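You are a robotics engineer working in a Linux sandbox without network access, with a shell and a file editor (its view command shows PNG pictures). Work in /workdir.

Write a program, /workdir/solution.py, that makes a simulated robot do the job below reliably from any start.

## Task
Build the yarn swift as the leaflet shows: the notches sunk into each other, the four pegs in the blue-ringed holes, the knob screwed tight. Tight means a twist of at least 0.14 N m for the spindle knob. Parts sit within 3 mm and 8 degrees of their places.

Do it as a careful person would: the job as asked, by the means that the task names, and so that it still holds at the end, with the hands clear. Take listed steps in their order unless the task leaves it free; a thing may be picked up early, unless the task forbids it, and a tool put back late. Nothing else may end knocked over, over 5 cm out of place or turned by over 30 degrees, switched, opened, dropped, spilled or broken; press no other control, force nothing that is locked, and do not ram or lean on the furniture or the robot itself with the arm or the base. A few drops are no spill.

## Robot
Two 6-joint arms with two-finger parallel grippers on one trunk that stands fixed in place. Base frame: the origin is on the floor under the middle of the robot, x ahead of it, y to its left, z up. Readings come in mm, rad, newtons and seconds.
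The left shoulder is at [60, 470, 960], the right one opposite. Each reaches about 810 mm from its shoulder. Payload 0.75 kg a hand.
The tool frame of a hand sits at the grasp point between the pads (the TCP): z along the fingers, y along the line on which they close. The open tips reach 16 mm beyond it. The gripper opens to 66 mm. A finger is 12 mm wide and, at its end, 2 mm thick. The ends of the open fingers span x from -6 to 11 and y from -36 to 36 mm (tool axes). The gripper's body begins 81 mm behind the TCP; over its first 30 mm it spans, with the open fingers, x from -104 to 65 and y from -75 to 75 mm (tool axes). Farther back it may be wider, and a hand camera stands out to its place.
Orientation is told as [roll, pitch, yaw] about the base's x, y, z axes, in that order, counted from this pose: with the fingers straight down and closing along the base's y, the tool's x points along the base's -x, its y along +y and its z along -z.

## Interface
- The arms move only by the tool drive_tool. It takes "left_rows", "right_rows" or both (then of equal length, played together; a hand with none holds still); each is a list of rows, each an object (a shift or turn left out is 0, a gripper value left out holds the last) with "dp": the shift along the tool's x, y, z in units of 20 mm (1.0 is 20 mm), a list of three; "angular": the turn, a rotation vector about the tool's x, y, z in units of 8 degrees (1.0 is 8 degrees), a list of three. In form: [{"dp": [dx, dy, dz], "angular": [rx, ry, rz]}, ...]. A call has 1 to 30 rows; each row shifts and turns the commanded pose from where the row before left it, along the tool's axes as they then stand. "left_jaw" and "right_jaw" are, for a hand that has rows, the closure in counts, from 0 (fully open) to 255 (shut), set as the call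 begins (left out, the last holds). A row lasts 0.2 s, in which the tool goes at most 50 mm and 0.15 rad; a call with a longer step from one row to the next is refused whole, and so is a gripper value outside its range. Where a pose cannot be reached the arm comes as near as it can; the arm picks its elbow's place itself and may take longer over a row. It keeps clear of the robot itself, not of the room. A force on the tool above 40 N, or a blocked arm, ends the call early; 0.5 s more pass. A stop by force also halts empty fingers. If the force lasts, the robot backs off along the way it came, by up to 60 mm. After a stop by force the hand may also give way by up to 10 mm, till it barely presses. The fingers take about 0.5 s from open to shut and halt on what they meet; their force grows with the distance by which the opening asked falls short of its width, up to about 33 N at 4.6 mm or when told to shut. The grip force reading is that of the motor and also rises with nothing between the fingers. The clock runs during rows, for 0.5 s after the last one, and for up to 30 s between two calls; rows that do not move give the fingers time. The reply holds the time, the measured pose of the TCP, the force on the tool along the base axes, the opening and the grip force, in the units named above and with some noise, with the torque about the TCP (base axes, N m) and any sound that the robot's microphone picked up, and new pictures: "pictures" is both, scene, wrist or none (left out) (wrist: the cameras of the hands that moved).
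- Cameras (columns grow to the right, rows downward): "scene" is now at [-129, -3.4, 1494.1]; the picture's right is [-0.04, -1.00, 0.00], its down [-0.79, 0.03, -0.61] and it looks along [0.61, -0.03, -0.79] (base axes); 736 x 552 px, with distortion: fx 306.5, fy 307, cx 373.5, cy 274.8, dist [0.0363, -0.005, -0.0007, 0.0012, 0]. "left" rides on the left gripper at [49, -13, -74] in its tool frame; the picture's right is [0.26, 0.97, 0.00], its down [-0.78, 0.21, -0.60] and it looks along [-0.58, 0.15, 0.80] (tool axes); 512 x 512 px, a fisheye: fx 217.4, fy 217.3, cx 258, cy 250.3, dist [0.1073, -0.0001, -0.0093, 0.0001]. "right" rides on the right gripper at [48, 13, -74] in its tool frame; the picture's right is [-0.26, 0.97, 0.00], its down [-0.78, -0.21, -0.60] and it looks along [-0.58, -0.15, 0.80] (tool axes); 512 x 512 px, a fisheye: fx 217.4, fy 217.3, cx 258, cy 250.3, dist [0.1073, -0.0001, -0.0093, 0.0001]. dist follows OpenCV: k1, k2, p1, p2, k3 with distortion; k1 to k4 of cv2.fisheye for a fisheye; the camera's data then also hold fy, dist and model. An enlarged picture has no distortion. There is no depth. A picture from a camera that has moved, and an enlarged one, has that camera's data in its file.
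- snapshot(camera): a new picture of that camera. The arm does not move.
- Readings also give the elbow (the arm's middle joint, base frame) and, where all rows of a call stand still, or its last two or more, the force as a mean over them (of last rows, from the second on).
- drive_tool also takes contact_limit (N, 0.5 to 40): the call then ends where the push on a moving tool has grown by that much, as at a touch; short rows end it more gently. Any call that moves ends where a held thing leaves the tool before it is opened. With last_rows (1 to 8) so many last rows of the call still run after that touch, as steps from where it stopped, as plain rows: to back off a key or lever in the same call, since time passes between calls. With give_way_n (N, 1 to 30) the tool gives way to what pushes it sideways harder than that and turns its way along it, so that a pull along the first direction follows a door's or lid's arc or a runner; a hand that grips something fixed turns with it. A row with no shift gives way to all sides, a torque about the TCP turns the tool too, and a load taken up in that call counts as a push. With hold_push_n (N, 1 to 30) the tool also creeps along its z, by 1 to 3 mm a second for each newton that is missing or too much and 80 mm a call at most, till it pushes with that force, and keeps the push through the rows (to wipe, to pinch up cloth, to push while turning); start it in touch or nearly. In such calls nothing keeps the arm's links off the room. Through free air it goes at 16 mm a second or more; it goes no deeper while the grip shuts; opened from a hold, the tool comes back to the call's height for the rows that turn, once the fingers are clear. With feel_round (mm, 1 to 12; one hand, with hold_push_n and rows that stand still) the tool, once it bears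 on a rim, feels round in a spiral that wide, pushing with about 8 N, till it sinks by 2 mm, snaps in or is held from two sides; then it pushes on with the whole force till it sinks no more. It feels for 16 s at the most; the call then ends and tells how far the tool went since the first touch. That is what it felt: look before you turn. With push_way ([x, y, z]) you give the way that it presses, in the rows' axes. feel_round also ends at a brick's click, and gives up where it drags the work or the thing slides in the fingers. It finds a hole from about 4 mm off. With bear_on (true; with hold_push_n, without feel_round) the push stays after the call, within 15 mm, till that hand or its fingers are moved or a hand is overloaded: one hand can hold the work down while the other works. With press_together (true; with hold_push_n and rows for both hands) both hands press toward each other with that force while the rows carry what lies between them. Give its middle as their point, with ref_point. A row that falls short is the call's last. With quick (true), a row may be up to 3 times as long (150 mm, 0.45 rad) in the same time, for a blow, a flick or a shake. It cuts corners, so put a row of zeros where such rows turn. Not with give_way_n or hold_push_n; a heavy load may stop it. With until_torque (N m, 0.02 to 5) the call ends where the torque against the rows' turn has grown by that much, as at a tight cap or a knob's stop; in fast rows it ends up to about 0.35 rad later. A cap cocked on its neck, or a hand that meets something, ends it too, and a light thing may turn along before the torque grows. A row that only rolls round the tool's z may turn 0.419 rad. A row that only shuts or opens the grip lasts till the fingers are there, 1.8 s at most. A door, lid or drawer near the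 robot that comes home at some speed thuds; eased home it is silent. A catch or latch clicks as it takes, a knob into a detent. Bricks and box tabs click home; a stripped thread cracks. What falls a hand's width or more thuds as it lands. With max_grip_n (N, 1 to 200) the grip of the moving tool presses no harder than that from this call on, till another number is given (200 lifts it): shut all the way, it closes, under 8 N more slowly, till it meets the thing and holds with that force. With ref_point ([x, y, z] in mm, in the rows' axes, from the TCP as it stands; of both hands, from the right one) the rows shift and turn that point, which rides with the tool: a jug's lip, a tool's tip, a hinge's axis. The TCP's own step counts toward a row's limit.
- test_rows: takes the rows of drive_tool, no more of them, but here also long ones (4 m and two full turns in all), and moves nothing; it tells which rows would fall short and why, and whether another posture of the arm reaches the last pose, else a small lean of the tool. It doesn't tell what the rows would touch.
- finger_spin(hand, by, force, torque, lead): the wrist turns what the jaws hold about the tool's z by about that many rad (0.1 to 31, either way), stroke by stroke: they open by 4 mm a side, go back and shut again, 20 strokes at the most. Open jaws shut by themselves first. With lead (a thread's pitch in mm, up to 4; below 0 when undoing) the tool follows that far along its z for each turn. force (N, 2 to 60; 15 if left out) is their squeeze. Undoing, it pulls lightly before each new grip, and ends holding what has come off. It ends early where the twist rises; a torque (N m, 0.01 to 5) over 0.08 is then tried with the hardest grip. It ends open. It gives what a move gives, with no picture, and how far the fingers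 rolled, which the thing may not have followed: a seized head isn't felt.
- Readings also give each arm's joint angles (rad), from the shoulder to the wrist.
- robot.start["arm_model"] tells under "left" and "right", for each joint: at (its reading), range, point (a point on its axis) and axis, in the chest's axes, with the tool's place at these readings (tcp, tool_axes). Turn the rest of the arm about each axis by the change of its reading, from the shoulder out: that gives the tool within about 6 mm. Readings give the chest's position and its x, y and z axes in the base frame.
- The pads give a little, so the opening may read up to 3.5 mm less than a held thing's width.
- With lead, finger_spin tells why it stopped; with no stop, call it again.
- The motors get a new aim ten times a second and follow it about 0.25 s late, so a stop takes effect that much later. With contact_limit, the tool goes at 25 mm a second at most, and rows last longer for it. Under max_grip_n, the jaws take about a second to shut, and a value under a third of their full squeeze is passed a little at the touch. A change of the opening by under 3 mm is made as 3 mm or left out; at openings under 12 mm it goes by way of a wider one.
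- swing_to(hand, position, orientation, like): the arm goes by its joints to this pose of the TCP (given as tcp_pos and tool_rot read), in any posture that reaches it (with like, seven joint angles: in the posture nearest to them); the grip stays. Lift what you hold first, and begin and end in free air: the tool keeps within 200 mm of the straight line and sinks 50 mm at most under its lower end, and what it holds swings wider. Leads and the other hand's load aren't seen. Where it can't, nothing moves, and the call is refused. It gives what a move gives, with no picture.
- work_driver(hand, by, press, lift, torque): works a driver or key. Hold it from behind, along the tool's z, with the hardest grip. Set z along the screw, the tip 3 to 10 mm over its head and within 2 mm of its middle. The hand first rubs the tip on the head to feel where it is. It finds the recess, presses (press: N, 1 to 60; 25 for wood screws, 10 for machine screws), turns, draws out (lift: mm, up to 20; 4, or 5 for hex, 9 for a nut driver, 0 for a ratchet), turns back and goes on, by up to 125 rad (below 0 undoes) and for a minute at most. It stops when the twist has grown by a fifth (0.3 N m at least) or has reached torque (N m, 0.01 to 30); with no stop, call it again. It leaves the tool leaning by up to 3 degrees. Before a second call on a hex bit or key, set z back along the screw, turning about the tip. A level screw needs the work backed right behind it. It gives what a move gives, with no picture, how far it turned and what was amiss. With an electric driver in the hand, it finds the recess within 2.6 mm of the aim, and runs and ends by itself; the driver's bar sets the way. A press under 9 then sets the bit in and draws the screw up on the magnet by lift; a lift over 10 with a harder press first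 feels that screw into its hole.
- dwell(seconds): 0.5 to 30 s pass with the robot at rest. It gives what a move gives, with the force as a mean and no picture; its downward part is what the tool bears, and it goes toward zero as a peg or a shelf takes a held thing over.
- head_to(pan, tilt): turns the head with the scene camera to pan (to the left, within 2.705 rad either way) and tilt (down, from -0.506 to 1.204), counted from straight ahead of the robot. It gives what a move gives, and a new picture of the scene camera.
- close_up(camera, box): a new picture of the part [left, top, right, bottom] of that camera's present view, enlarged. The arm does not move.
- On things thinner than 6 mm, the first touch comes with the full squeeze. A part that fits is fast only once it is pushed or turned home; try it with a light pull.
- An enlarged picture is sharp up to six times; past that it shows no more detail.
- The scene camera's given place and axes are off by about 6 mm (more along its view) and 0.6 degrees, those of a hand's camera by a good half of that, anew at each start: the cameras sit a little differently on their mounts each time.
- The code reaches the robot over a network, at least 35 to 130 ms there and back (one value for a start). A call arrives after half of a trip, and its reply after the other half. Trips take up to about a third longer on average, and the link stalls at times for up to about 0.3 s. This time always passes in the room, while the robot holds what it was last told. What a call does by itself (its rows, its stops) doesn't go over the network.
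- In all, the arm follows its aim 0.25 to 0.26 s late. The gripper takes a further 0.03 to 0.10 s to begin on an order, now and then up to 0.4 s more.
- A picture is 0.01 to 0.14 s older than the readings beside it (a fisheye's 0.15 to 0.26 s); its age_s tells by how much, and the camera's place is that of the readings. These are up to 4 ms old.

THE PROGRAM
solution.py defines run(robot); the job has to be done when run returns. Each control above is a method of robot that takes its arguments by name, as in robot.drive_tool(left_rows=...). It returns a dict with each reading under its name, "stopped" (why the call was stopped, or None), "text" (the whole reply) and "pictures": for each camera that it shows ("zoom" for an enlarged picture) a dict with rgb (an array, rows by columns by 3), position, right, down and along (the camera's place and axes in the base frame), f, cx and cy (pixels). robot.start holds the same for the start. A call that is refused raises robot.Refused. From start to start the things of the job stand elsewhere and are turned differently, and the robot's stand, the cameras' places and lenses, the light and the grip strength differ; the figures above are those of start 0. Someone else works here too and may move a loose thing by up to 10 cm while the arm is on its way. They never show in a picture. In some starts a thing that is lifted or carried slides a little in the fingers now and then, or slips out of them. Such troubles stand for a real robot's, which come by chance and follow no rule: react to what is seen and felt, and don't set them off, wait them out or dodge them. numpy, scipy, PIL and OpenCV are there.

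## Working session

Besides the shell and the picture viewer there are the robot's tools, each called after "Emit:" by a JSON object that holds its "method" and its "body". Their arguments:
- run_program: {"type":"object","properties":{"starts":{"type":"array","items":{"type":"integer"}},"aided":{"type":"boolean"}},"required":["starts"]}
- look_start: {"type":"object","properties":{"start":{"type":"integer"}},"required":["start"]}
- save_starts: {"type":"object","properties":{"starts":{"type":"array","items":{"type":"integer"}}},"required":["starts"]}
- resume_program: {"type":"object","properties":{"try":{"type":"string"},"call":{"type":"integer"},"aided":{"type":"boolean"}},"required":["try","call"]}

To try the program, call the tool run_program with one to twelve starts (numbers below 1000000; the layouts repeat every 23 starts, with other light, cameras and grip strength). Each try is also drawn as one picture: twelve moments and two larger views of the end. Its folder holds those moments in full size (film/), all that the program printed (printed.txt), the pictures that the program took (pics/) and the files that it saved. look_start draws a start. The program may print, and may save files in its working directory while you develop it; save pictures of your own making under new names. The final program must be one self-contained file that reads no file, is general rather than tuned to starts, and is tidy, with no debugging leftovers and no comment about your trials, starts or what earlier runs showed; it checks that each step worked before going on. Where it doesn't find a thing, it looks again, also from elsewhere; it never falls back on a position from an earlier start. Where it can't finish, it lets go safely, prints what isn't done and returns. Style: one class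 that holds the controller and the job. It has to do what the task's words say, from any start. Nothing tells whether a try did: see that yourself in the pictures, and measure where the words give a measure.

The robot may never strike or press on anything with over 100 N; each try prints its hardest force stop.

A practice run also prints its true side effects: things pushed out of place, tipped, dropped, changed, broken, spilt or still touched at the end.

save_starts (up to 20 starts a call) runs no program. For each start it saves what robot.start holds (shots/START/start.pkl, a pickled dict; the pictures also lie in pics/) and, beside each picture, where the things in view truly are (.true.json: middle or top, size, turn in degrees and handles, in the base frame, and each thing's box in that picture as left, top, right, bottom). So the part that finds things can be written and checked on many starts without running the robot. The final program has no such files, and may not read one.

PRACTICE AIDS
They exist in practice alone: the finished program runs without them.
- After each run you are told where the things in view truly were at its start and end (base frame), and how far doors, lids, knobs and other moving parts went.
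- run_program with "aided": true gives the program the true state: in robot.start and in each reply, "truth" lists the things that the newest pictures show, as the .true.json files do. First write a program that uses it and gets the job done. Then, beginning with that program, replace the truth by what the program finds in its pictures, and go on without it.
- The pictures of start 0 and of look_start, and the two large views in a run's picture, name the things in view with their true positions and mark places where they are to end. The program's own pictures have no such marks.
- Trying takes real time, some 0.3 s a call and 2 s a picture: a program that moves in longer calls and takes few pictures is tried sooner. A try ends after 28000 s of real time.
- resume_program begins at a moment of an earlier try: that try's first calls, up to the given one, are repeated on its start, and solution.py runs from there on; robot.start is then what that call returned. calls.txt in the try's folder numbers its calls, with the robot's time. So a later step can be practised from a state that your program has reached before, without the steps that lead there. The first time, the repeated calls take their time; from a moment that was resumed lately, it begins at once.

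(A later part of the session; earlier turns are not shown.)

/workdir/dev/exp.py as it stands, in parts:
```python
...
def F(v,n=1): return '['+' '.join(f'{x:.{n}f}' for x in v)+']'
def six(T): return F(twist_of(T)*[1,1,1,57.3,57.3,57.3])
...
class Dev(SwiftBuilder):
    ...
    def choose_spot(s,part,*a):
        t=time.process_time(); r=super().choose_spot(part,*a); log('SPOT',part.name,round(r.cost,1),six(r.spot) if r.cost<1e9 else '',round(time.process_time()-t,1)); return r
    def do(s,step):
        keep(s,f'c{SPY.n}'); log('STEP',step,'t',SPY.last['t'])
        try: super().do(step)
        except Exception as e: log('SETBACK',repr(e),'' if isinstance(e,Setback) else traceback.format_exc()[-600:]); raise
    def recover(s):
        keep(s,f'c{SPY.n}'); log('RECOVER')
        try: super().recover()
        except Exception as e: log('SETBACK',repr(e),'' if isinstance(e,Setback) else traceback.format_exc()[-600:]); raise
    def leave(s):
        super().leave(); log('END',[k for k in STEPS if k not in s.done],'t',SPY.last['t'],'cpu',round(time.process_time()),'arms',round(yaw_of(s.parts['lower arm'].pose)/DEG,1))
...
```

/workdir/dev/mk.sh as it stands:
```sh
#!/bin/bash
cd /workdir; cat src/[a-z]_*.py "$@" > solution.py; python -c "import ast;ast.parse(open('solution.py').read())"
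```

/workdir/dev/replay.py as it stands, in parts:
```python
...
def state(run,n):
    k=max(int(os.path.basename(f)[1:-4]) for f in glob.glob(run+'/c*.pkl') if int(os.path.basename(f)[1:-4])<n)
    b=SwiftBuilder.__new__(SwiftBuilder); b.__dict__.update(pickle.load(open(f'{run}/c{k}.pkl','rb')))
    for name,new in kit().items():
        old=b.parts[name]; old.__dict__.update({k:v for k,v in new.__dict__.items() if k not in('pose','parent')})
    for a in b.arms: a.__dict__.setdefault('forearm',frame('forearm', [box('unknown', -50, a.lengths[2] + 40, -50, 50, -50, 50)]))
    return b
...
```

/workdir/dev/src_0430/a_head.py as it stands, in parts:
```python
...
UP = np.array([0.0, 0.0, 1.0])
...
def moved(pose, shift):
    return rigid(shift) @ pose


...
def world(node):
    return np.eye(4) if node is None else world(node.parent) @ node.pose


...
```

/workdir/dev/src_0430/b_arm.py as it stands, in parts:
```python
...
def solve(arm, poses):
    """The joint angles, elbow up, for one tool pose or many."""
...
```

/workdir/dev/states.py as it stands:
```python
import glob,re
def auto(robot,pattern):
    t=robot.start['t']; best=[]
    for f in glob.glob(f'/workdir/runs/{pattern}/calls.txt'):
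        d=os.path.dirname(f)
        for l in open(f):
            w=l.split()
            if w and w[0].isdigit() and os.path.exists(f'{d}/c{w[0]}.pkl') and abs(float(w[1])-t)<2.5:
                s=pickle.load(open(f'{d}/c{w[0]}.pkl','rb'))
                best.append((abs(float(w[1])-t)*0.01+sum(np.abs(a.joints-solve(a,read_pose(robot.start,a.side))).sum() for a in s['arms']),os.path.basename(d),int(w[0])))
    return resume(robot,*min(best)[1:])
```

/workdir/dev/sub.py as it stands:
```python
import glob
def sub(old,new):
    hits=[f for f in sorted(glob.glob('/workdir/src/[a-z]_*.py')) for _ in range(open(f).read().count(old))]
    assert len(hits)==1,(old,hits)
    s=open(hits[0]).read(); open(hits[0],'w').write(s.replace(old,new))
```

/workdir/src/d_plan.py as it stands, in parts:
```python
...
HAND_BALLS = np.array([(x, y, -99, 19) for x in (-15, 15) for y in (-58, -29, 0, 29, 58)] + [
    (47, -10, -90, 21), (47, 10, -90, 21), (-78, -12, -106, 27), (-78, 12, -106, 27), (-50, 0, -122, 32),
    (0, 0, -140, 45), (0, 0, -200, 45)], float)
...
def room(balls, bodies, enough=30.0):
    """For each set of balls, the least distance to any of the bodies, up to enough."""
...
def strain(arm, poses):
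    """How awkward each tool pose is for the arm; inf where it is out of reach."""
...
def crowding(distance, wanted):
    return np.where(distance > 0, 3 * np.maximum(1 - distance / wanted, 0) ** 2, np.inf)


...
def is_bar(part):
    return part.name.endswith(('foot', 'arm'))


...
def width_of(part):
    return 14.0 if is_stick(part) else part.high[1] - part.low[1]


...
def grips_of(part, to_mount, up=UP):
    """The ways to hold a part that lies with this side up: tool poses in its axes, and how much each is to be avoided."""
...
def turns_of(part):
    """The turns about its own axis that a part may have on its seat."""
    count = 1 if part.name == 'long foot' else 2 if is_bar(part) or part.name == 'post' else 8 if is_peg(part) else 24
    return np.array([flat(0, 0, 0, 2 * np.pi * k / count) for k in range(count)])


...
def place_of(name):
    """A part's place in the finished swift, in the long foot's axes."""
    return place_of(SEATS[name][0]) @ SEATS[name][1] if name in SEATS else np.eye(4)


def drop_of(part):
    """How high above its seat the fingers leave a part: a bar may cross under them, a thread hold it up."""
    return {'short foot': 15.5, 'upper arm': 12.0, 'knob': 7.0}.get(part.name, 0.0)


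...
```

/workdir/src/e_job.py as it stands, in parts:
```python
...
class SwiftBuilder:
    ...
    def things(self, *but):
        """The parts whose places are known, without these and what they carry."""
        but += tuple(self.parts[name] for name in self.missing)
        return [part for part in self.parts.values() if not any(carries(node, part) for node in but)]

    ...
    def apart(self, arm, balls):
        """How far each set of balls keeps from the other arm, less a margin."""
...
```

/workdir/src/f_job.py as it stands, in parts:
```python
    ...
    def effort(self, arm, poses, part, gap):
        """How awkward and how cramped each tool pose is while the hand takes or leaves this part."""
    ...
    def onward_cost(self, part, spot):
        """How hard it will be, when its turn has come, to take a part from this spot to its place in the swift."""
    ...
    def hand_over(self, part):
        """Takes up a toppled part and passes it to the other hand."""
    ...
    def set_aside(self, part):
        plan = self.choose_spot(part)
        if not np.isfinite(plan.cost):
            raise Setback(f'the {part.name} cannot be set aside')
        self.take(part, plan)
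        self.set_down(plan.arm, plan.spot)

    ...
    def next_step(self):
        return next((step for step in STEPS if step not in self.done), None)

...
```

```bash
cd /workdir/dev && cat > /tmp/e1.py <<'EOF'
from sub import sub
sub("[..., 1] - 0.25, 0, 0.5).mean(1)", "[..., 1] - 0.1, 0, 0.6).mean(1)")
EOF
PYTHONPATH=$PYTHONPATH:. python /tmp/e1.py; cd /workdir; dev/mk.sh dev/exp.py; cp -r src dev/src_0530; cat dev/brief.sh dev/pegs.py
```

```text
#!/bin/bash
grep -hE "STEP|SETBACK|SLIDE|TWIST|LOWERED|RELEASE|PRESSED|END|  locate (peg|post)" runs/$1/out.txt | awk '/STEP/{printf "\n%s %s %s %s:", $1,$3,$4,($4=="t"?"":"")} /LOWERED/{printf " L%s",$3} /TWIST/{printf " tw"} /SLIDE/{printf " sl"} /PRESSED/{printf " P%s",$3} /SETBACK/{printf " !!"} /RELEASE/{match($0,/\[[^]]*\]$/); split(substr($0,RSTART+1,RLENGTH-2),a," "); printf " R(%s %s %s)",a[1],a[2],a[3]} /locate/{match($0,/\[[0-9.]+ [0-9.]+\] \[[^]]*\]/); last=substr($0,RSTART,RLENGTH)} /END/{printf "\n%s\n",$0}'
import re,sys,glob,numpy as np
rows=[]
for r in sorted(sum((glob.glob(f'runs/{p}_*') for p in sys.argv[1:]),[])):
    rel=None; tw=0; F=None; lean=None
    for l in open(r+'/out.txt'):
        if 'TAKE peg' in l: tw=0; lean=l.split('z [')[1].strip()[:-1]; moves=0
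        if 'TWIST' in l: tw+=1; moves=0
        if ' move ' in l and lean: moves+=1; F=re.search(r'F \[([^]]*)',l)[1]
        m=re.search(r'RELEASE (peg \d) \[([^]]*)',l)
        if m: rel=m[1],m[2],F,moves
        m=re.search(r'locate peg \d \w+ arm \[([^]]*)\] \[([^]]*)',l)
        if m and rel:
            v=np.array(m[2].split(),float); rows.append((np.hypot(*v[3:5]),r[14:],rel,tw,lean,m[1],m[2])); rel=None
rows.sort(key=lambda r:-r[0])
for r in rows[:12]: print('%.1f'%r[0],*r[1:])
print(len(rows),'twists>1:',[(r[1],r[2][0],r[3],round(r[0],1)) for r in rows if r[3]>1])
```

Emit:
{"method": "run_program", "body": {"starts": [184,185,186,187,188,189,190,191,192,193,194,195]}}

```text
start 184: the program ran to its end; ended at 892 s after 463 calls; force stops 0; side effects: none; picture: runs/081_start184/film.png
truly, at the start (base frame, mm): long swift foot middle [569.0, -20.0, 785.0], turned 106.0 degrees; short swift foot middle [376.0, 194.0, 750.0], turned 92.0 degrees; tall spacer middle [464.0, -234.0, 755.0], turned -120.0 degrees; lower swift arm middle [567.0, 456.0, 749.0], turned 180.0 degrees; upper swift arm middle [583.0, 361.0, 749.0], turned -13.0 degrees; nylon washer middle [458.0, 30.0, 745.0], turned 166.0 degrees; skein peg middle [637.0, -230.0, 802.0], turned -104.0 degrees; skein peg middle [626.0, -271.0, 802.0], turned -104.0 degrees; skein peg middle [616.0, -313.0, 802.0], turned -104.0 degrees; skein peg middle [605.0, -355.0, 802.0], turned -104.0 degrees; yarn guide post middle [595.0, -397.0, 810.0], turned -104.0 degrees; spindle knob middle [491.0, -369.0, 751.0], turned -67.0 degrees; peg block middle [616.0, -313.0, 752.0], turned -104.0 degrees
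truly, at the end (base frame, mm): long swift foot middle [376.0, -61.0, 785.0], turned -124.0 degrees; short swift foot middle [399.0, -28.0, 750.0], turned -34.0 degrees; lower swift arm middle [399.0, -27.0, 799.0], turned 103.0 degrees; upper swift arm middle [399.0, -28.0, 799.0], turned 14.0 degrees; nylon washer middle [399.0, -28.0, 813.0], turned 152.0 degrees; skein peg middle [424.0, -135.0, 847.0], turned -78.0 degrees; skein peg middle [373.0, 81.0, 847.0], turned 12.0 degrees; skein peg middle [293.0, -53.0, 847.0], turned 103.0 degrees; skein peg middle [506.0, -2.0, 847.0], turned 13.0 degrees; yarn guide post middle [296.0, -179.0, 806.0], turned -122.0 degrees; spindle knob middle [399.0, -28.0, 830.0], turned 85.0 degrees
long foot: the long foot has slipped out of the fingers
The swift is built.

start 185: the program ran to its end; ended at 792 s after 418 calls; force stops 0; side effects: none; picture: runs/081_start185/film.png
truly, at the start (base frame, mm): long swift foot middle [437.0, -93.0, 785.0], turned -14.0 degrees; short swift foot middle [452.0, 125.0, 750.0], turned -19.0 degrees; tall spacer middle [605.0, -222.0, 755.0], turned -146.0 degrees; lower swift arm middle [490.0, 446.0, 749.0], turned 125.0 degrees; upper swift arm middle [506.0, 270.0, 749.0], turned 1.0 degrees; nylon washer middle [367.0, -406.0, 745.0], turned 141.0 degrees; skein peg middle [601.0, -315.0, 802.0], turned -96.0 degrees; skein peg middle [597.0, -358.0, 802.0], turned -96.0 degrees; skein peg middle [593.0, -401.0, 802.0], turned -96.0 degrees; skein peg middle [588.0, -444.0, 802.0], turned -96.0 degrees; yarn guide post middle [584.0, -486.0, 810.0], turned -96.0 degrees; spindle knob middle [451.0, -378.0, 751.0], turned 118.0 degrees; peg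 block middle [593.0, -401.0, 752.0], turned -96.0 degrees; swift leaflet middle [783.0, -170.0, 873.0], turned -101.0 degrees
truly, at the end (base frame, mm): long swift foot middle [359.0, -56.0, 785.0], turned -101.0 degrees; short swift foot middle [366.0, -17.0, 750.0], turned 170.0 degrees; tall spacer middle [366.0, -16.0, 775.0], turned -171.0 degrees; lower swift arm middle [366.0, -16.0, 799.0], turned -55.0 degrees; upper swift arm middle [366.0, -16.0, 799.0], turned 35.0 degrees; nylon washer middle [366.0, -16.0, 813.0], turned -168.0 degrees; skein peg middle [429.0, -107.0, 847.0], turned -56.0 degrees; skein peg middle [303.0, 74.0, 847.0], turned 34.0 degrees; skein peg middle [456.0, 46.0, 847.0], turned 34.0 degrees; skein peg middle [277.0, -79.0, 847.0], turned -56.0 degrees; yarn guide post middle [332.0, -195.0, 806.0], turned 79.0 degrees; spindle knob middle [366.0, -16.0, 830.0], turned -56.0 degrees
long foot: the long foot has been moved
The swift is built.

start 186: the program ran to its end; ended at 875 s after 439 calls; force stops 0; side effects: none; picture: runs/081_start186/film.png
truly, at the start (base frame, mm): long swift foot middle [491.0, -63.0, 785.0], turned 71.0 degrees; short swift foot middle [443.0, 202.0, 750.0], turned -2.0 degrees; tall spacer middle [314.0, -446.0, 755.0], turned -122.0 degrees; lower swift arm middle [482.0, 313.0, 749.0], turned -12.0 degrees; upper swift arm middle [499.0, 464.0, 749.0], turned -1.0 degrees; nylon washer middle [370.0, -101.0, 745.0], turned 27.0 degrees; skein peg middle [498.0, -355.0, 802.0], turned -105.0 degrees; skein peg middle [487.0, -397.0, 802.0], turned -105.0 degrees; skein peg middle [476.0, -438.0, 802.0], turned -105.0 degrees; skein peg middle [465.0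, -480.0, 802.0], turned -105.0 degrees; yarn guide post middle [454.0, -521.0, 810.0], turned -105.0 degrees; spindle knob middle [599.0, -351.0, 751.0], turned -156.0 degrees; peg block middle [476.0, -438.0, 752.0], turned -105.0 degrees
truly, at the end (base frame, mm): long swift foot middle [378.0, -52.0, 785.0], turned -80.0 degrees; short swift foot middle [371.0, -13.0, 750.0], turned -170.0 degrees; tall spacer middle [371.0, -12.0, 775.0], turned 157.0 degrees; lower swift arm middle [371.0, -12.0, 799.0], turned 147.0 degrees; upper swift arm middle [370.0, -12.0, 799.0], turned 57.0 degrees; nylon washer middle [371.0, -12.0, 813.0], turned -38.0 degrees; skein peg middle [462.0, -73.0, 847.0], turned 56.0 degrees; skein peg middle [279.0, 48.0, 847.0], turned -32.0 degrees; skein peg middle [431.0, 79.0, 847.0], turned 56.0 degrees; skein peg middle [309.0, -104.0, 847.0], turned -36.0 degrees; yarn guide post middle [403.0, -192.0, 806.0], turned 100.0 degrees; spindle knob middle [371.0, -12.0, 830.0], turned 44.0 degrees; peg block middle [476.0, -439.0, 752.0], turned -105.0 degrees
upper arm: the upper arm has slipped out of the fingers
The swift is built.

start 187: the program ran to its end; ended at 915 s after 457 calls; force stops 0; side effects: none; picture: runs/081_start187/film.png
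truly, at the start (base frame, mm): long swift foot middle [378.0, 71.0, 785.0], turned -109.0 degrees; short swift foot middle [414.0, 293.0, 750.0], turned -1.0 degrees; tall spacer middle [381.0, -306.0, 755.0], turned -40.0 degrees; lower swift arm middle [461.0, 376.0, 749.0], turned 169.0 degrees; upper swift arm middle [512.0, 553.0, 749.0], turned -178.0 degrees; nylon washer middle [618.0, 38.0, 745.0], turned -12.0 degrees; skein peg middle [485.0, -154.0, 802.0], turned -96.0 degrees; skein peg middle [481.0, -197.0, 802.0], turned -96.0 degrees; skein peg middle [476.0, -239.0, 802.0], turned -96.0 degrees; skein peg middle [471.0, -282.0, 802.0], turned -96.0 degrees; yarn guide post middle [466.0, -325.0, 810.0], turned -96.0 degrees; spindle knob middle [345.0, -371.0, 751.0], turned -32.0 degrees; peg block middle [476.0, -239.0, 752.0], turned -96.0 degrees
truly, at the end (base frame, mm): long swift foot middle [367.0, -33.0, 785.0], turned -93.0 degrees; short swift foot middle [369.0, 7.0, 750.0], turned 176.0 degrees; tall spacer middle [369.0, 7.0, 775.0], turned 17.0 degrees; lower swift arm middle [369.0, 7.0, 799.0], turned 133.0 degrees; upper swift arm middle [369.0, 7.0, 799.0], turned 44.0 degrees; nylon washer middle [369.0, 7.0, 813.0], turned 65.0 degrees; skein peg middle [294.0, 87.0, 847.0], turned 23.0 degrees; skein peg middle [445.0, -74.0, 847.0], turned -48.0 degrees; skein peg middle [291.0, -68.0, 847.0], turned 132.0 degrees; skein peg middle [448.0, 83.0, 847.0], turned 43.0 degrees; yarn guide post middle [358.0, -174.0, 806.0], turned 86.0 degrees; spindle knob middle [369.0, 7.0, 830.0], turned 77.0 degrees
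upper arm: the upper arm has slipped out of the fingers
The swift is built.

start 188: the program ran to its end; ended at 876 s after 447 calls; force stops 0; side effects: none; picture: runs/081_start188/film.png
truly, at the start (base frame, mm): long swift foot middle [459.0, 68.0, 785.0], turned -99.0 degrees; short swift foot middle [555.0, -6.0, 750.0], turned -91.0 degrees; tall spacer middle [339.0, -359.0, 755.0], turned -54.0 degrees; lower swift arm middle [492.0, 419.0, 749.0], turned 173.0 degrees; upper swift arm middle [519.0, 289.0, 749.0], turned -2.0 degrees; nylon washer middle [528.0, -353.0, 745.0], turned 16.0 degrees; skein peg middle [625.0, -260.0, 802.0], turned -82.0 degrees; skein peg middle [631.0, -303.0, 802.0], turned -82.0 degrees; skein peg middle [637.0, -345.0, 802.0], turned -82.0 degrees; skein peg middle [643.0, -388.0, 802.0], turned -82.0 degrees; yarn guide post middle [649.0, -431.0, 810.0], turned -82.0 degrees; spindle knob middle [351.0, -213.0, 751.0], turned 109.0 degrees
truly, at the end (base frame, mm): long swift foot middle [388.0, -42.0, 785.0], turned -115.0 degrees; short swift foot middle [405.0, -6.0, 750.0], turned 154.0 degrees; lower swift arm middle [406.0, -6.0, 799.0], turned -68.0 degrees; upper swift arm middle [406.0, -7.0, 799.0], turned -157.0 degrees; nylon washer middle [405.0, -6.0, 813.0], turned 99.0 degrees; skein peg middle [446.0, -109.0, 847.0], turned -70.0 degrees; skein peg middle [364.0, 95.0, 847.0], turned 22.0 degrees; skein peg middle [305.0, -48.0, 847.0], turned 123.0 degrees; skein peg middle [507.0, 35.0, 847.0], turned 21.0 degrees; yarn guide post middle [327.0, -170.0, 806.0], turned 63.0 degrees; spindle knob middle [405.0, -6.0, 830.0], turned -148.0 degrees
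The swift is built.

start 189: the program ran to its end; ended at 977 s after 482 calls; force stops 0; side effects: none; picture: runs/081_start189/film.png
truly, at the start (base frame, mm): long swift foot middle [582.0, 237.0, 785.0], turned -171.0 degrees; short swift foot middle [425.0, 29.0, 750.0], turned 77.0 degrees; tall spacer middle [354.0, -373.0, 755.0], turned -103.0 degrees; lower swift arm middle [447.0, 459.0, 749.0], turned -177.0 degrees; upper swift arm middle [635.0, 361.0, 749.0], turned 178.0 degrees; nylon washer middle [592.0, 101.0, 745.0], turned -98.0 degrees; skein peg middle [592.0, -230.0, 802.0], turned -105.0 degrees; skein peg middle [580.0, -271.0, 802.0], turned -105.0 degrees; skein peg middle [569.0, -313.0, 802.0], turned -105.0 degrees; skein peg middle [557.0, -354.0, 802.0], turned -105.0 degrees; yarn guide post middle [546.0, -395.0, 810.0], turned -105.0 degrees; spindle knob middle [608.0, -110.0, 751.0], turned -166.0 degrees
truly, at the end (base frame, mm): long swift foot middle [360.0, -24.0, 785.0], turned 106.0 degrees; short swift foot middle [371.0, -63.0, 750.0], turned 17.0 degrees; tall spacer middle [371.0, -63.0, 775.0], turned 48.0 degrees; lower swift arm middle [372.0, -63.0, 799.0], turned -32.0 degrees; upper swift arm middle [372.0, -63.0, 799.0], turned 58.0 degrees; nylon washer middle [371.0, -63.0, 813.0], turned -176.0 degrees; skein peg middle [279.0, -5.0, 847.0], turned 59.0 degrees; skein peg middle [464.0, -122.0, 847.0], turned 56.0 degrees; skein peg middle [429.0, 30.0, 847.0], turned -17.0 degrees; skein peg middle [315.0, -156.0, 847.0], turned -105.0 degrees; yarn guide post middle [320.0, 112.0, 806.0], turned -73.0 degrees; spindle knob middle [371.0, -63.0, 830.0], turned -10.0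 degrees
long foot: the short foot is not where it was
upper arm: there is no free way for the left hand
The swift is built.

start 190: the program ran to its end; ended at 789 s after 412 calls; force stops 0; side effects: none; picture: runs/081_start190/film.png
truly, at the start (base frame, mm): long swift foot middle [429.0, -74.0, 785.0], turned -18.0 degrees; short swift foot middle [498.0, 34.0, 750.0], turned -3.0 degrees; tall spacer middle [291.0, -255.0, 755.0], turned 177.0 degrees; lower swift arm middle [548.0, 329.0, 749.0], turned -17.0 degrees; upper swift arm middle [431.0, 169.0, 749.0], turned -7.0 degrees; nylon washer middle [654.0, -590.0, 745.0], turned 134.0 degrees; skein peg middle [565.0, -302.0, 802.0], turned -109.0 degrees; skein peg middle [551.0, -343.0, 802.0], turned -109.0 degrees; skein peg middle [537.0, -384.0, 802.0], turned -109.0 degrees; skein peg middle [523.0, -424.0, 802.0], turned -109.0 degrees; yarn guide post middle [509.0, -465.0, 810.0], turned -109.0 degrees; spindle knob middle [346.0, -252.0, 751.0], turned -50.0 degrees; peg block middle [537.0, -384.0, 752.0], turned -109.0 degrees
truly, at the end (base frame, mm): long swift foot middle [406.0, -31.0, 785.0], turned -13.0 degrees; short swift foot middle [367.0, -22.0, 750.0], turned -103.0 degrees; tall spacer middle [368.0, -22.0, 775.0], turned 0.0 degrees; lower swift arm middle [368.0, -22.0, 799.0], turned -149.0 degrees; upper swift arm middle [368.0, -22.0, 799.0], turned -59.0 degrees; nylon washer middle [367.0, -22.0, 813.0], turned 169.0 degrees; skein peg middle [461.0, 35.0, 847.0], turned 32.0 degrees; skein peg middle [275.0, -79.0, 847.0], turned -56.0 degrees; skein peg middle [312.0, 73.0, 847.0], turned 25.0 degrees; skein peg middle [425.0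, -116.0, 847.0], turned -58.0 degrees; yarn guide post middle [545.0, -63.0, 806.0], turned 166.0 degrees; spindle knob middle [367.0, -22.0, 830.0], turned 86.0 degrees
The swift is built.

start 191: the program ran to its end; ended at 870 s after 438 calls; force stops 0; side effects: none; picture: runs/081_start191/film.png
truly, at the start (base frame, mm): long swift foot middle [509.0, 69.0, 785.0], turned 79.0 degrees; short swift foot middle [347.0, 84.0, 750.0], turned -95.0 degrees; tall spacer middle [530.0, -566.0, 755.0], turned 23.0 degrees; lower swift arm middle [481.0, 336.0, 749.0], turned -5.0 degrees; upper swift arm middle [442.0, 268.0, 749.0], turned 1.0 degrees; nylon washer middle [529.0, -128.0, 745.0], turned -24.0 degrees; skein peg middle [543.0, -288.0, 802.0], turned -77.0 degrees; skein peg middle [553.0, -330.0, 802.0], turned -77.0 degrees; skein peg middle [562.0, -372.0, 802.0], turned -77.0 degrees; skein peg middle [572.0, -414.0, 802.0], turned -77.0 degrees; yarn guide post middle [582.0, -456.0, 810.0], turned -77.0 degrees; spindle knob middle [595.0, -160.0, 751.0], turned 138.0 degrees
truly, at the end (base frame, mm): long swift foot middle [400.0, -19.0, 785.0], turned -5.0 degrees; short swift foot middle [360.0, -16.0, 750.0], turned -96.0 degrees; tall spacer middle [360.0, -15.0, 775.0], turned 47.0 degrees; lower swift arm middle [361.0, -16.0, 799.0], turned -143.0 degrees; upper swift arm middle [361.0, -16.0, 799.0], turned -52.0 degrees; nylon washer middle [360.0, -16.0, 813.0], turned -28.0 degrees; skein peg middle [448.0, 51.0, 847.0], turned 40.0 degrees; skein peg middle [274.0, -83.0, 847.0], turned -50.0 degrees; skein peg middle [428.0, -102.0, 847.0], turned -50.0 degrees; skein peg middle [293.0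, 70.0, 847.0], turned 38.0 degrees; yarn guide post middle [542.0, -32.0, 806.0], turned -5.0 degrees; spindle knob middle [360.0, -16.0, 830.0], turned -16.0 degrees
The swift is built.

start 192: the program ran to its end; ended at 1032 s after 511 calls; force stops 0; side effects: none; picture: runs/081_start192/film.png
truly, at the start (base frame, mm): long swift foot middle [504.0, 73.0, 785.0], turned 26.0 degrees; short swift foot middle [543.0, 242.0, 750.0], turned 22.0 degrees; tall spacer middle [591.0, -383.0, 755.0], turned 108.0 degrees; lower swift arm middle [514.0, 497.0, 749.0], turned 173.0 degrees; upper swift arm middle [440.0, 392.0, 749.0], turned -13.0 degrees; nylon washer middle [450.0, -110.0, 745.0], turned 139.0 degrees; skein peg middle [469.0, -172.0, 802.0], turned -80.0 degrees; skein peg middle [477.0, -214.0, 802.0], turned -80.0 degrees; skein peg middle [485.0, -257.0, 802.0], turned -80.0 degrees; skein peg middle [493.0, -299.0, 802.0], turned -80.0 degrees; yarn guide post middle [500.0, -341.0, 810.0], turned -80.0 degrees; spindle knob middle [542.0, -100.0, 751.0], turned 134.0 degrees; peg block middle [485.0, -257.0, 752.0], turned -80.0 degrees
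truly, at the end (base frame, mm): long swift foot middle [340.0, -35.0, 785.0], turned -94.0 degrees; short swift foot middle [342.0, 5.0, 750.0], turned -4.0 degrees; lower swift arm middle [343.0, 6.0, 799.0], turned 131.0 degrees; upper swift arm middle [342.0, 6.0, 799.0], turned 41.0 degrees; nylon washer middle [342.0, 5.0, 813.0], turned -150.0 degrees; skein peg middle [270.0, 88.0, 847.0], turned 41.0 degrees; skein peg middle [415.0, -77.0, 847.0], turned 42.0 degrees; skein peg middle [260.0, -65.0, 847.0], turned -142.0 degrees; skein peg middle [425.0, 78.0, 847.0], turned 42.0 degrees; yarn guide post middle [331.0, -176.0, 806.0], turned -93.0 degrees; spindle knob middle [343.0, 5.0, 830.0], turned -35.0 degrees
lower arm: the lower arm is not where it was
The swift is built.

start 193: the program ran to its end; ended at 805 s after 415 calls; force stops 0; side effects: none; picture: runs/081_start193/film.png
truly, at the start (base frame, mm): long swift foot middle [409.0, -12.0, 785.0], turned -62.0 degrees; short swift foot middle [379.0, 274.0, 750.0], turned 172.0 degrees; tall spacer middle [365.0, -207.0, 755.0], turned 158.0 degrees; lower swift arm middle [324.0, 443.0, 749.0], turned 9.0 degrees; upper swift arm middle [377.0, 343.0, 749.0], turned 0.0 degrees; nylon washer middle [189.0, 25.0, 745.0], turned -109.0 degrees; skein peg middle [503.0, -207.0, 802.0], turned -68.0 degrees; skein peg middle [519.0, -247.0, 802.0], turned -68.0 degrees; skein peg middle [535.0, -287.0, 802.0], turned -68.0 degrees; skein peg middle [551.0, -327.0, 802.0], turned -68.0 degrees; yarn guide post middle [567.0, -367.0, 810.0], turned -68.0 degrees; spindle knob middle [313.0, -379.0, 751.0], turned -77.0 degrees; peg block middle [535.0, -287.0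, 752.0], turned -68.0 degrees; swift leaflet middle [719.0, -38.0, 873.0], turned -89.0 degrees
truly, at the end (base frame, mm): long swift foot middle [349.0, -24.0, 785.0], turned -108.0 degrees; short swift foot middle [361.0, 13.0, 750.0], turned -19.0 degrees; tall spacer middle [361.0, 14.0, 775.0], turned 52.0 degrees; lower swift arm middle [361.0, 14.0, 799.0], turned -62.0 degrees; upper swift arm middle [361.0, 14.0, 799.0], turned 29.0 degrees; nylon washer middle [361.0, 14.0, 813.0], turned -52.0 degrees; skein peg middle [412.0, -84.0, 847.0], turned -62.0 degrees; skein peg middle [310.0, 111.0, 847.0], turned 29.0 degrees; skein peg middle [458.0, 68.0, 847.0], turned 31.0 degrees; skein peg middle [264.0, -38.0, 847.0], turned -64.0 degrees; yarn guide post middle [304.0, -159.0, 806.0], turned 71.0 degrees; spindle knob middle [361.0, 13.0, 830.0], turned -15.0 degrees
The swift is built.

start 194: the program ran to its end; ended at 1520 s after 990 calls; force stops 0; side effects: none; picture: runs/081_start194/film.png
truly, at the start (base frame, mm): long swift foot middle [497.0, -104.0, 785.0], turned -92.0 degrees; short swift foot middle [378.0, -71.0, 750.0], turned -83.0 degrees; tall spacer middle [574.0, -135.0, 755.0], turned -155.0 degrees; lower swift arm middle [417.0, 396.0, 749.0], turned 24.0 degrees; upper swift arm middle [448.0, 208.0, 749.0], turned -2.0 degrees; nylon washer middle [525.0, -410.0, 745.0], turned -145.0 degrees; skein peg middle [601.0, -286.0, 802.0], turned -90.0 degrees; skein peg middle [601.0, -329.0, 802.0], turned -90.0 degrees; skein peg middle [601.0, -372.0, 802.0], turned -90.0 degrees; skein peg middle [600.0, -415.0, 802.0], turned -90.0 degrees; yarn guide post middle [600.0, -458.0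, 810.0], turned -90.0 degrees; spindle knob middle [324.0, -295.0, 751.0], turned -129.0 degrees; peg block middle [601.0, -372.0, 752.0], turned -90.0 degrees
truly, at the end (base frame, mm): long swift foot middle [406.0, -68.0, 785.0], turned -60.0 degrees; short swift foot middle [515.0, 298.0, 750.0], turned 0.0 degrees; tall spacer middle [574.0, -135.0, 755.0], turned -155.0 degrees; lower swift arm middle [417.0, 396.0, 749.0], turned 24.0 degrees; upper swift arm middle [448.0, 208.0, 749.0], turned -2.0 degrees; nylon washer middle [525.0, -410.0, 745.0], turned -145.0 degrees; skein peg middle [601.0, -286.0, 802.0], turned -90.0 degrees; skein peg middle [601.0, -329.0, 802.0], turned -90.0 degrees; skein peg middle [601.0, -372.0, 802.0], turned -90.0 degrees; skein peg middle [600.0, -415.0, 802.0], turned -90.0 degrees; yarn guide post middle [600.0, -458.0, 810.0], turned -90.0 degrees; spindle knob middle [324.0, -295.0, 751.0], turned -129.0 degrees
short foot: the short foot has slipped out of the fingers
short foot: no hand has got a good grip on the short foot
short foot: no hand has got a good grip on the short foot
short foot: no hand has got a good grip on the short foot
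short foot: no hand has got a good grip on the short foot
short foot: no hand has got a good grip on the short foot
short foot: no hand has got a good grip on the short foot
short foot: no hand has got a good grip on the short foot
Not done: short foot, spacer, lower arm, upper arm, washer, knob, peg 1, peg 2, peg 3, peg 4, post, final check

start 195: the program ran to its end; ended at 897 s after 439 calls; force stops 0; side effects: none; picture: runs/081_start195/film.png
truly, at the start (base frame, mm): long swift foot middle [429.0, -93.0, 785.0], turned 180.0 degrees; short swift foot middle [483.0, 113.0, 750.0], turned 21.0 degrees; tall spacer middle [384.0, -203.0, 755.0], turned -95.0 degrees; lower swift arm middle [534.0, 469.0, 749.0], turned -25.0 degrees; upper swift arm middle [484.0, 306.0, 749.0], turned -170.0 degrees; nylon washer middle [282.0, 11.0, 745.0], turned -170.0 degrees; skein peg middle [577.0, -174.0, 802.0], turned -121.0 degrees; skein peg middle [555.0, -211.0, 802.0], turned -121.0 degrees; skein peg middle [533.0, -248.0, 802.0], turned -121.0 degrees; skein peg middle [510.0, -284.0, 802.0], turned -121.0 degrees; yarn guide post middle [488.0, -321.0, 810.0], turned -121.0 degrees; spindle knob middle [374.0, -431.0, 751.0], turned 52.0 degrees; peg block middle [533.0, -248.0, 752.0], turned -121.0 degrees
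truly, at the end (base frame, mm): long swift foot middle [410.0, -30.0, 785.0], turned -20.0 degrees; short swift foot middle [373.0, -16.0, 750.0], turned -109.0 degrees; tall spacer middle [373.0, -15.0, 775.0], turned 65.0 degrees; lower swift arm middle [373.0, -15.0, 799.0], turned -154.0 degrees; upper swift arm middle [373.0, -16.0, 799.0], turned 115.0 degrees; nylon washer middle [373.0, -16.0, 813.0], turned -131.0 degrees; skein peg middle [472.0, 33.0, 847.0], turned -64.0 degrees; skein peg middle [275.0, -63.0, 847.0], turned -65.0 degrees; skein peg middle [420.0, -115.0, 847.0], turned -49.0 degrees; skein peg middle [326.0, 83.0, 847.0], turned 25.0 degrees; yarn guide post middle [543.0, -79.0, 806.0], turned -20.0 degrees; spindle knob middle [373.0, -16.0, 830.0], turned 122.0 degrees
spacer: the spacer is not where it was
lower arm: the lower arm has slipped out of the fingers
The swift is built.
```

```bash
cd /workdir && grep -E "STEP|SETBACK|SLIDE|TAKE|SPOT|SITE|ENDS|INSPECT" runs/081_start194/out.txt | head -40 | cut -c1-170; echo; grep -B6 -A6 "no free way" runs/081_start189/out.txt | cut -c1-170
```

```text
[0] STEP overview t 0.0
[29] STEP long foot t 79.9
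[29] SITE [404.0 -50.0 740.0 0.0 0.0 -60.0] from [516.9 -81.1 740.0 0.0 -0.0 -92.1] 2.1
[29] SPOT short foot 2.7 [380.0 -418.0 740.0 0.0 0.0 45.0] 1.8
[29] TAKE short foot right cost 2.7 at [0 -0 12] z [-0.21 0.00 -0.98] cpu 13
[39] SLIDE short foot [-0.9 0.1 4.0 -1.0 0.2 -0.0]
[45] TAKE long foot right cost 0.1 at [34 0 12] z [-0.21 0.00 -0.98] cpu 14
[61] STEP short foot t 135.2
[61] TAKE short foot right cost 1.8 at [0 -0 15] z [-0.21 0.00 -0.98] cpu 18
[73] SETBACK Setback('the short foot has slipped out of the fingers') 
[81]   ENDS upper arm 0.55 
[81]   ENDS block 0.51 
[84] INSPECT short foot [-0.0 1.0 0.0] -> [-0.0 1.0 0.0]
[84] TAKE short foot right cost 0.8 at [50 7 10] z [-0.21 -0.98 -0.00] cpu 30
[103] SPOT short foot 12.8 [534.0 286.0 740.0 0.0 0.0 180.0] 1.3
[105]   ENDS short foot 0.36 
[105] SLIDE short foot [-1.5 0.5 -2.6 0.4 0.7 -0.1]
[114] INSPECT short foot [-0.0 0.0 1.0] -> [-0.0 -0.0 1.0]
[114] STEP short foot t 255.5
[114] SPOT short foot 12.1 [534.0 286.0 740.0 0.0 0.0 180.0] 1.7
[114] SPOT short foot 12.1 [534.0 286.0 740.0 0.0 0.0 180.0] 1.7
[114] TAKE short foot left cost 12.1 at [-0 -0 11] z [0.00 0.00 -1.00] cpu 41
[133] SPOT short foot 12.1 [534.0 286.0 740.0 0.0 0.0 180.0] 1.7
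[133] SPOT short foot 12.1 [534.0 286.0 740.0 0.0 0.0 180.0] 1.7
[133] TAKE short foot left cost 12.1 at [-0 0 11] z [0.00 0.00 -1.00] cpu 46
[150] SPOT short foot 12.1 [534.0 286.0 740.0 0.0 0.0 180.0] 1.7
[150] SPOT short foot 12.1 [534.0 286.0 740.0 0.0 0.0 180.0] 1.7
[150] TAKE short foot left cost 12.1 at [-0 0 11] z [0.00 0.00 -1.00] cpu 51
[166] SPOT short foot 12.1 [534.0 286.0 740.0 0.0 0.0 180.0] 1.7
[166] SPOT short foot 12.1 [534.0 286.0 740.0 0.0 0.0 180.0] 1.7
[166] TAKE short foot left cost 12.1 at [-0 0 11] z [0.00 0.00 -1.00] cpu 55
[182] SPOT short foot 12.1 [534.0 286.0 740.0 0.0 0.0 180.0] 1.8
[182] SPOT short foot 12.1 [534.0 286.0 740.0 0.0 0.0 180.0] 1.7
[182] TAKE short foot left cost 12.1 at [-0 0 11] z [0.00 0.00 -1.00] cpu 60
[198] SPOT short foot 12.1 [534.0 286.0 740.0 0.0 0.0 180.0] 1.8
[198] SPOT short foot 12.1 [534.0 286.0 740.0 0.0 0.0 180.0] 1.7
[198] TAKE short foot left cost 12.1 at [-0 0 11] z [0.00 0.00 -1.00] cpu 65
[214] SPOT short foot 12.1 [534.0 286.0 740.0 0.0 0.0 180.0] 1.8
[214] SPOT short foot 12.1 [534.0 286.0 740.0 0.0 0.0 180.0] 1.6
[214] TAKE short foot left cost 12.1 at [-0 0 11] z [0.00 0.00 -1.00] cpu 69

[199] look left hand [-0.0 -0.0 -0.0 0.0 0.0 -0.0] | upper arm 0.99 [-0.0 0.1 -0.0 -0.0 0.0 0.0] | lower arm 0.00 [0.0 0.0 0.0 0.0 0.0 0.0] 
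[200]   move [1.5 1.3 0.2 0.1 -0.1 -0.1] F [0 -1 1] gap 54.5
[201]   move [0.1 1.2 -0.5 0.1 -0.1 0.2] F [5 -2 -2] gap 54.5
[203]   move [-1.5 -0.2 -2.3 0.1 0.5 -0.2] F [1 -0 -4] gap 29.7
[204] look left hand [0.0 0.0 0.0 0.0 0.0 0.0] | upper arm 0.93 [-0.1 -0.1 -0.4 -0.5 0.1 -0.3] | lower arm 0.00 [0.0 0.0 0.0 0.0 0.0 0.0] 
[204] LOWERED 0 calls
[204] SETBACK Setback('there is no free way for the left hand') 
[204] RECOVER
[205]   move [1.4 0.4 1.1 -0.1 -0.3 0.0] F [-0 0 -3] gap 29.7
[206]   move [1.0 0.7 1.0 0.3 0.1 0.3] F [1 -0 -4] gap 29.7
[212]   locate long foot None [1.00 247.00] [0.6 0.3 -0.0 -0.0 0.0 0.1] at [379 -69 740]
[212]   locate lower arm long foot [0.97 199.00] [-0.4 -0.0 0.1 0.0 -0.0 -0.0] at [379 -69 790]
[212] TURNS [0.6 0.3 -0.0 -0.0 0.0 0.1] 44.5
```

```bash
cd /workdir/dev && cat replay.py; cat > t38.py <<'EOF'
from replay import *
b=state('081_start194',114)
p=b.parts['short foot']
for q in b.things(): print(q.name,six(world(q)))
print('leaflet',six(b.leaflet.pose))
b.site=b.foot.pose
seat=b.site@place_of(p.name)
for arm in b.arms:
    grips,cost=grips_of(p,True)
    poses = moved((seat @ turns_of(p) @ grips[:, None]).reshape(-1, 4, 4), drop_of(p) * UP)
    print(arm.side,'strain',F(strain(arm,poses)),'effort',F(b.effort(arm,poses,p,width_of(p)+6)))
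    print(solve(arm,poses))
print('direct',b.plan(p,seat,True).cost)
op=b.plan; oc=b.onward_cost
def plan(part,s,m=False):
    r=op(part,s,m)
    print(' plan',six(s),m,round(r.cost,1),r.arm.side if r.cost<1e9 else ''); return r
b.plan=plan
b.choose_spot(p)
EOF
python t38.py
```

```text
import sys,glob,json,re,os; sys.path.insert(0,'/workdir')
import solution
from solution import *
def pics_of(run):
    calls=[int(l.split()[0]) for l in open(run+'/calls.txt') if l.rstrip().endswith('snapshot')]
    files=sorted((f for f in glob.glob(run+'/pics/*.png') if re.search('(left|right).png',f) and not os.path.basename(f).startswith('000')),key=lambda f:int(os.path.basename(f).split('_')[0]))
    assert len(calls)==len(files),(run,len(calls),len(files))
    return dict(zip(calls,files))
def state(run,n):
    k=max(int(os.path.basename(f)[1:-4]) for f in glob.glob(run+'/c*.pkl') if int(os.path.basename(f)[1:-4])<n)
    b=SwiftBuilder.__new__(SwiftBuilder); b.__dict__.update(pickle.load(open(f'{run}/c{k}.pkl','rb')))
    for name,new in kit().items():
        old=b.parts[name]; old.__dict__.update({k:v for k,v in new.__dict__.items() if k not in('pose','parent')})
    for a in b.arms: a.__dict__.setdefault('forearm',frame('forearm', [box('unknown', -50, a.lengths[2] + 40, -50, 50, -50, 50)]))
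    return b
def load(b,f,gap):
    p=json.load(open(f[:-4]+'.json')); p['rgb']=np.array(Image.open(f).convert('RGB'))
    arm=b.arms['right' in f]; arm.joints=solve(arm,given_pose(p)@inverse(arm.mount)); arm.hand.pose=true_pose(arm,arm.joints); arm.gap=gap
    for blade,sign in zip(arm.fingers,(1,-1)): blade.pose=rigid((0,sign*gap/2,0))
    return arm,develop(p,arm.camera)
def takes(run):
    out=[];cur=None
    for l in open(run+'/out.txt'):
        m=re.match(r'\[(\d+)\] TAKE (peg \d|post) (\w+) .* z \[(\S+) (\S+) (\S+)\]',l)
        if m: cur=dict(n=int(m[1]),name=m[2],z=np.array([float(v) for v in m.groups()[3:]]),looks=[]); out.append(cur)
        elif 'TAKE' in l or 'LOWERED' in l: cur=None
        m=re.match(r'\[(\d+)\] look .*\| (peg \d|post) ',l)
        if m and cur: cur['looks'].append(int(m[1]))
    return [t for t in out if len(t['looks'])>=3]
def scene_of(b,run,n):
    calls=[int(l.split()[0]) for l in open(run+'/calls.txt') if l.rstrip().endswith('close_up')]
    files=sorted(glob.glob(run+'/pics/*zoom.png'),key=lambda f:int(os.path.basename(f).split('_')[0]))
    d=dict(zip(calls,files)); tiles=[]
    for k in (n-2,n-1,n):
        p=json.load(open(d[k][:-4]+'.json')); p['rgb']=np.array(Image.open(d[k]).convert('RGB')); tiles.append(p)
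    return develop(stitch(tiles),b.head)Traceback (most recent call last):
  File "/workdir/dev/t38.py", line 2, in <module>
    b=state('081_start194',114)
  File "/workdir/dev/replay.py", line 10, in state
    k=max(int(os.path.basename(f)[1:-4]) for f in glob.glob(run+'/c*.pkl') if int(os.path.basename(f)[1:-4])<n)
ValueError: max() iterable argument is empty
```

```bash
cd /workdir/dev && sed -i "s#state('081_start194',114)#state('../runs/081_start194',115)#" t38.py && python t38.py
```

```text
long foot [404.0 -47.7 740.0 0.0 0.0 -60.1]
short foot [533.1 285.6 740.0 -0.0 -0.0 179.8]
spacer [592.7 -149.3 740.0 -0.0 -0.0 -0.0]
lower arm [435.8 383.2 740.0 0.0 -0.0 24.2]
upper arm [466.2 195.7 740.0 -0.1 -0.0 178.2]
washer [541.6 -425.2 740.0 0.0 0.0 -0.0]
knob [340.3 -311.0 740.0 0.0 0.0 -0.0]
block [618.1 -388.1 740.0 -0.0 0.0 89.8]
post [617.8 -474.3 748.1 -0.0 -0.0 89.8]
peg 1 [618.0 -431.3 748.1 0.1 0.0 89.8]
peg 2 [618.1 -388.1 748.0 0.0 0.1 89.8]
peg 3 [618.3 -345.0 748.0 -0.0 0.2 89.8]
peg 4 [618.5 -302.0 748.0 -0.1 0.2 89.8]
leaflet [696.6 45.0 740.0 0.0 0.0 -3.4]
left strain [inf inf inf inf inf inf inf inf inf inf inf inf inf inf inf inf inf inf inf inf inf inf inf inf inf inf inf inf] effort [inf inf inf inf inf inf inf inf inf inf inf inf inf inf inf inf inf inf inf inf inf inf inf inf inf inf inf inf]
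[[-0.84  0.    0.   -0.43  1.65 -1.38]
 [-1.13  0.    0.    0.43  1.6   1.5 ]
 [-0.91 -0.02  0.   -0.21  1.62 -1.44]
 [-1.06 -0.02  0.    0.21  1.59  1.57]
 [-0.98 -0.03  0.   -0.    1.6  -1.5 ]
 [-0.99 -0.03  0.   -0.    1.6   1.63]
 [-1.05 -0.02  0.    0.21  1.59 -1.57]
 [-0.92 -0.02  0.   -0.21  1.62  1.7 ]
 [-1.12 -0.    0.    0.42  1.6  -1.63]
 [-0.85 -0.    0.   -0.41  1.65  1.75]
 [-1.17  0.03  0.    0.61  1.62 -1.69]
 [-0.8   0.03  0.   -0.59  1.69  1.79]
 [-1.22  0.06  0.    0.77  1.64 -1.74]
 [-0.76  0.06  0.   -0.76  1.73  1.82]
 [-1.13  0.    0.    0.43  1.6   1.5 ]
 [-0.84  0.    0.   -0.43  1.65 -1.38]
 [-1.06 -0.02  0.    0.21  1.59  1.57]
 [-0.91 -0.02  0.   -0.21  1.62 -1.44]
 [-0.99 -0.03  0.   -0.    1.6   1.63]
 [-0.98 -0.03  0.   -0.    1.6  -1.5 ]
 [-0.92 -0.02  0.   -0.21  1.62  1.7 ]
 [-1.05 -0.02  0.    0.21  1.59 -1.57]
 [-0.85 -0.    0.   -0.41  1.65  1.75]
 [-1.12 -0.    0.    0.42  1.6  -1.63]
 [-0.8   0.03  0.   -0.59  1.69  1.79]
 [-1.17  0.03  0.    0.61  1.62 -1.69]
 [-0.76  0.06  0.   -0.76  1.73  1.82]
 [-1.22  0.06  0.    0.77  1.64 -1.74]]
right strain [inf 0.6 1.5 0.4 0.0 0.7 0.0 2.3 0.5 inf 4.6 inf 3.8 inf 0.6 inf 0.4 1.5 0.7 0.0 2.3 0.0 inf 0.5 inf 4.6 inf 3.8] effort [inf 1.9 2.8 1.7 1.7 2.4 1.7 4.0 1.8 inf 5.8 inf 5.1 inf 1.9 inf 1.7 2.8 2.4 1.7 4.0 1.7 inf 1.8 inf 5.8 inf 5.1]
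[[ 0.84  0.    0.    0.14  1.98  0.35]
 [ 0.96 -0.69  1.4  -0.39  0.49 -2.4 ]
 [ 0.86 -0.27  0.51  0.07  1.53  0.33]
 [ 0.92 -0.61  1.18 -0.11  0.81 -2.68]
 [ 0.89 -0.48  0.9   0.    1.15  0.37]
 [ 0.89 -0.48  0.91  0.    1.14 -2.78]
 [ 0.92 -0.6   1.17 -0.11  0.82  0.46]
 [ 0.86 -0.29  0.53  0.07  1.52 -2.81]
 [ 0.95 -0.69  1.38 -0.35  0.52  0.7 ]
 [ 0.84 -0.    0.    0.14  1.97 -2.8 ]
 [ 0.98 -0.72  1.53 -0.94  0.32  1.3 ]
 [ 0.82  0.03  0.    0.2   2.12 -2.79]
 [ 1.01 -0.71  1.64 -1.79  0.35  2.17]
 [ 0.81  0.06  0.    0.26  2.26 -2.76]
 [ 0.96 -0.69  1.4  -0.39  0.49 -2.4 ]
 [ 0.84  0.    0.    0.14  1.98  0.35]
 [ 0.92 -0.61  1.18 -0.11  0.81 -2.68]
 [ 0.86 -0.27  0.51  0.07  1.53  0.33]
 [ 0.89 -0.48  0.91  0.    1.14 -2.78]
 [ 0.89 -0.48  0.9   0.    1.15  0.37]
 [ 0.86 -0.29  0.53  0.07  1.52 -2.81]
 [ 0.92 -0.6   1.17 -0.11  0.82  0.46]
 [ 0.84 -0.    0.    0.14  1.97 -2.8 ]
 [ 0.95 -0.69  1.38 -0.35  0.52  0.7 ]
 [ 0.82  0.03  0.    0.2   2.12 -2.79]
 [ 0.98 -0.72  1.53 -0.94  0.32  1.3 ]
 [ 0.81  0.06  0.    0.26  2.26 -2.76]
 [ 1.01 -0.71  1.64 -1.79  0.35  2.17]]
direct inf
 plan [534.0 286.0 740.0 0.0 0.0 0.0] False 0.0 left
 plan [404.0 -47.7 740.0 0.0 0.0 29.9] True inf 
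 plan [578.0 352.0 740.0 0.0 0.0 30.0] False 0.0 left
 plan [404.0 -47.7 740.0 0.0 0.0 29.9] True inf 
 plan [468.0 506.0 740.0 0.0 0.0 30.0] False 0.0 left
 plan [404.0 -47.7 740.0 0.0 0.0 29.9] True inf 
 plan [534.0 550.0 740.0 0.0 0.0 0.0] False 0.0 left
 plan [404.0 -47.7 740.0 0.0 0.0 29.9] True inf 
 plan [424.0 528.0 740.0 0.0 0.0 0.0] False 0.1 left
 plan [404.0 -47.7 740.0 0.0 0.0 29.9] True inf 
 plan [402.0 462.0 740.0 0.0 0.0 30.0] False 0.1 left
 plan [404.0 -47.7 740.0 0.0 0.0 29.9] True inf 
 plan [446.0 264.0 740.0 0.0 0.0 0.0] False 0.0 left
 plan [404.0 -47.7 740.0 0.0 0.0 29.9] True inf 
 plan [556.0 22.0 740.0 0.0 0.0 120.0] False 2.0 left
 plan [404.0 -47.7 740.0 0.0 0.0 29.9] True inf 
 plan [424.0 132.0 740.0 0.0 0.0 0.0] False 0.0 left
 plan [404.0 -47.7 740.0 0.0 0.0 29.9] True inf 
 plan [578.0 22.0 740.0 0.0 0.0 90.0] False 5.4 left
 plan [404.0 -47.7 740.0 0.0 0.0 29.9] True inf 
 plan [534.0 66.0 740.0 0.0 0.0 150.0] False 0.4 left
 plan [404.0 -47.7 740.0 0.0 0.0 29.9] True inf 
 plan [512.0 132.0 740.0 0.0 0.0 0.0] False 0.0 left
 plan [404.0 -47.7 740.0 0.0 0.0 29.9] True inf 
 plan [402.0 -242.0 740.0 0.0 0.0 150.0] False inf 
 plan [424.0 264.0 740.0 0.0 0.0 0.0] False 0.0 left
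 plan [404.0 -47.7 740.0 0.0 0.0 29.9] True inf 
```

```bash
cd /workdir/dev && cat > /tmp/e1.py <<'EOF'
from sub import sub
sub("""        best = SimpleNamespace(cost=np.inf)
        for reach in""", """        best = SimpleNamespace(cost=np.inf, onward=np.inf)
        for reach in""")
sub("""                    option.cost += cost[k] + min(self.onward_cost(part, spots[k]), 12)
""", """                    option.onward = self.onward_cost(part, spots[k])
                    option.cost += cost[k] + min(option.onward, 12) + 4 * np.isinf(option.onward)
""")
sub("""    def set_aside(self, part):
        plan = self.choose_spot(part)
""", """    def set_aside(self, part):
        \"\"\"Lays a part on a free spot. A bar that is due goes through the other hand if it could not go on from there.\"\"\"
        plan = self.choose_spot(part)
        if is_bar(part) and part.name == self.next_step() and np.isinf(plan.onward):
            self.hand_over(part)
            plan = self.choose_spot(part)
""")
sub('''"""Takes up a toppled part and passes it to the other hand."""''','''"""Takes up a part and passes it to the other hand."""''')
sub("can be given a toppled part:", "can be given a part:")
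sub("for lean in (45, 68, 90) for roll in range(0, 360, 45)", "for lean in (22, 45, 68, 90) for roll in range(0, 360, 45)")
sub("""        cost += crowding(self.apart(taker, balls) + 2, 15)
""", """        cost += crowding(self.apart(taker, balls) + 2, 15) + crowding(room(balls[:, -len(HAND_BALLS):], [part]), 10)
""")
EOF
PYTHONPATH=$PYTHONPATH:. python /tmp/e1.py; cd /workdir; cat > dev/x13.py <<'EOF'
def run(robot):
    b=auto(robot,'08*')
    if SPY.n==73: b.recover()
    b.do('short foot'); b.leave()
EOF
dev/mk.sh dev/exp.py dev/states.py dev/x13.py
```

```text
(no output)
```

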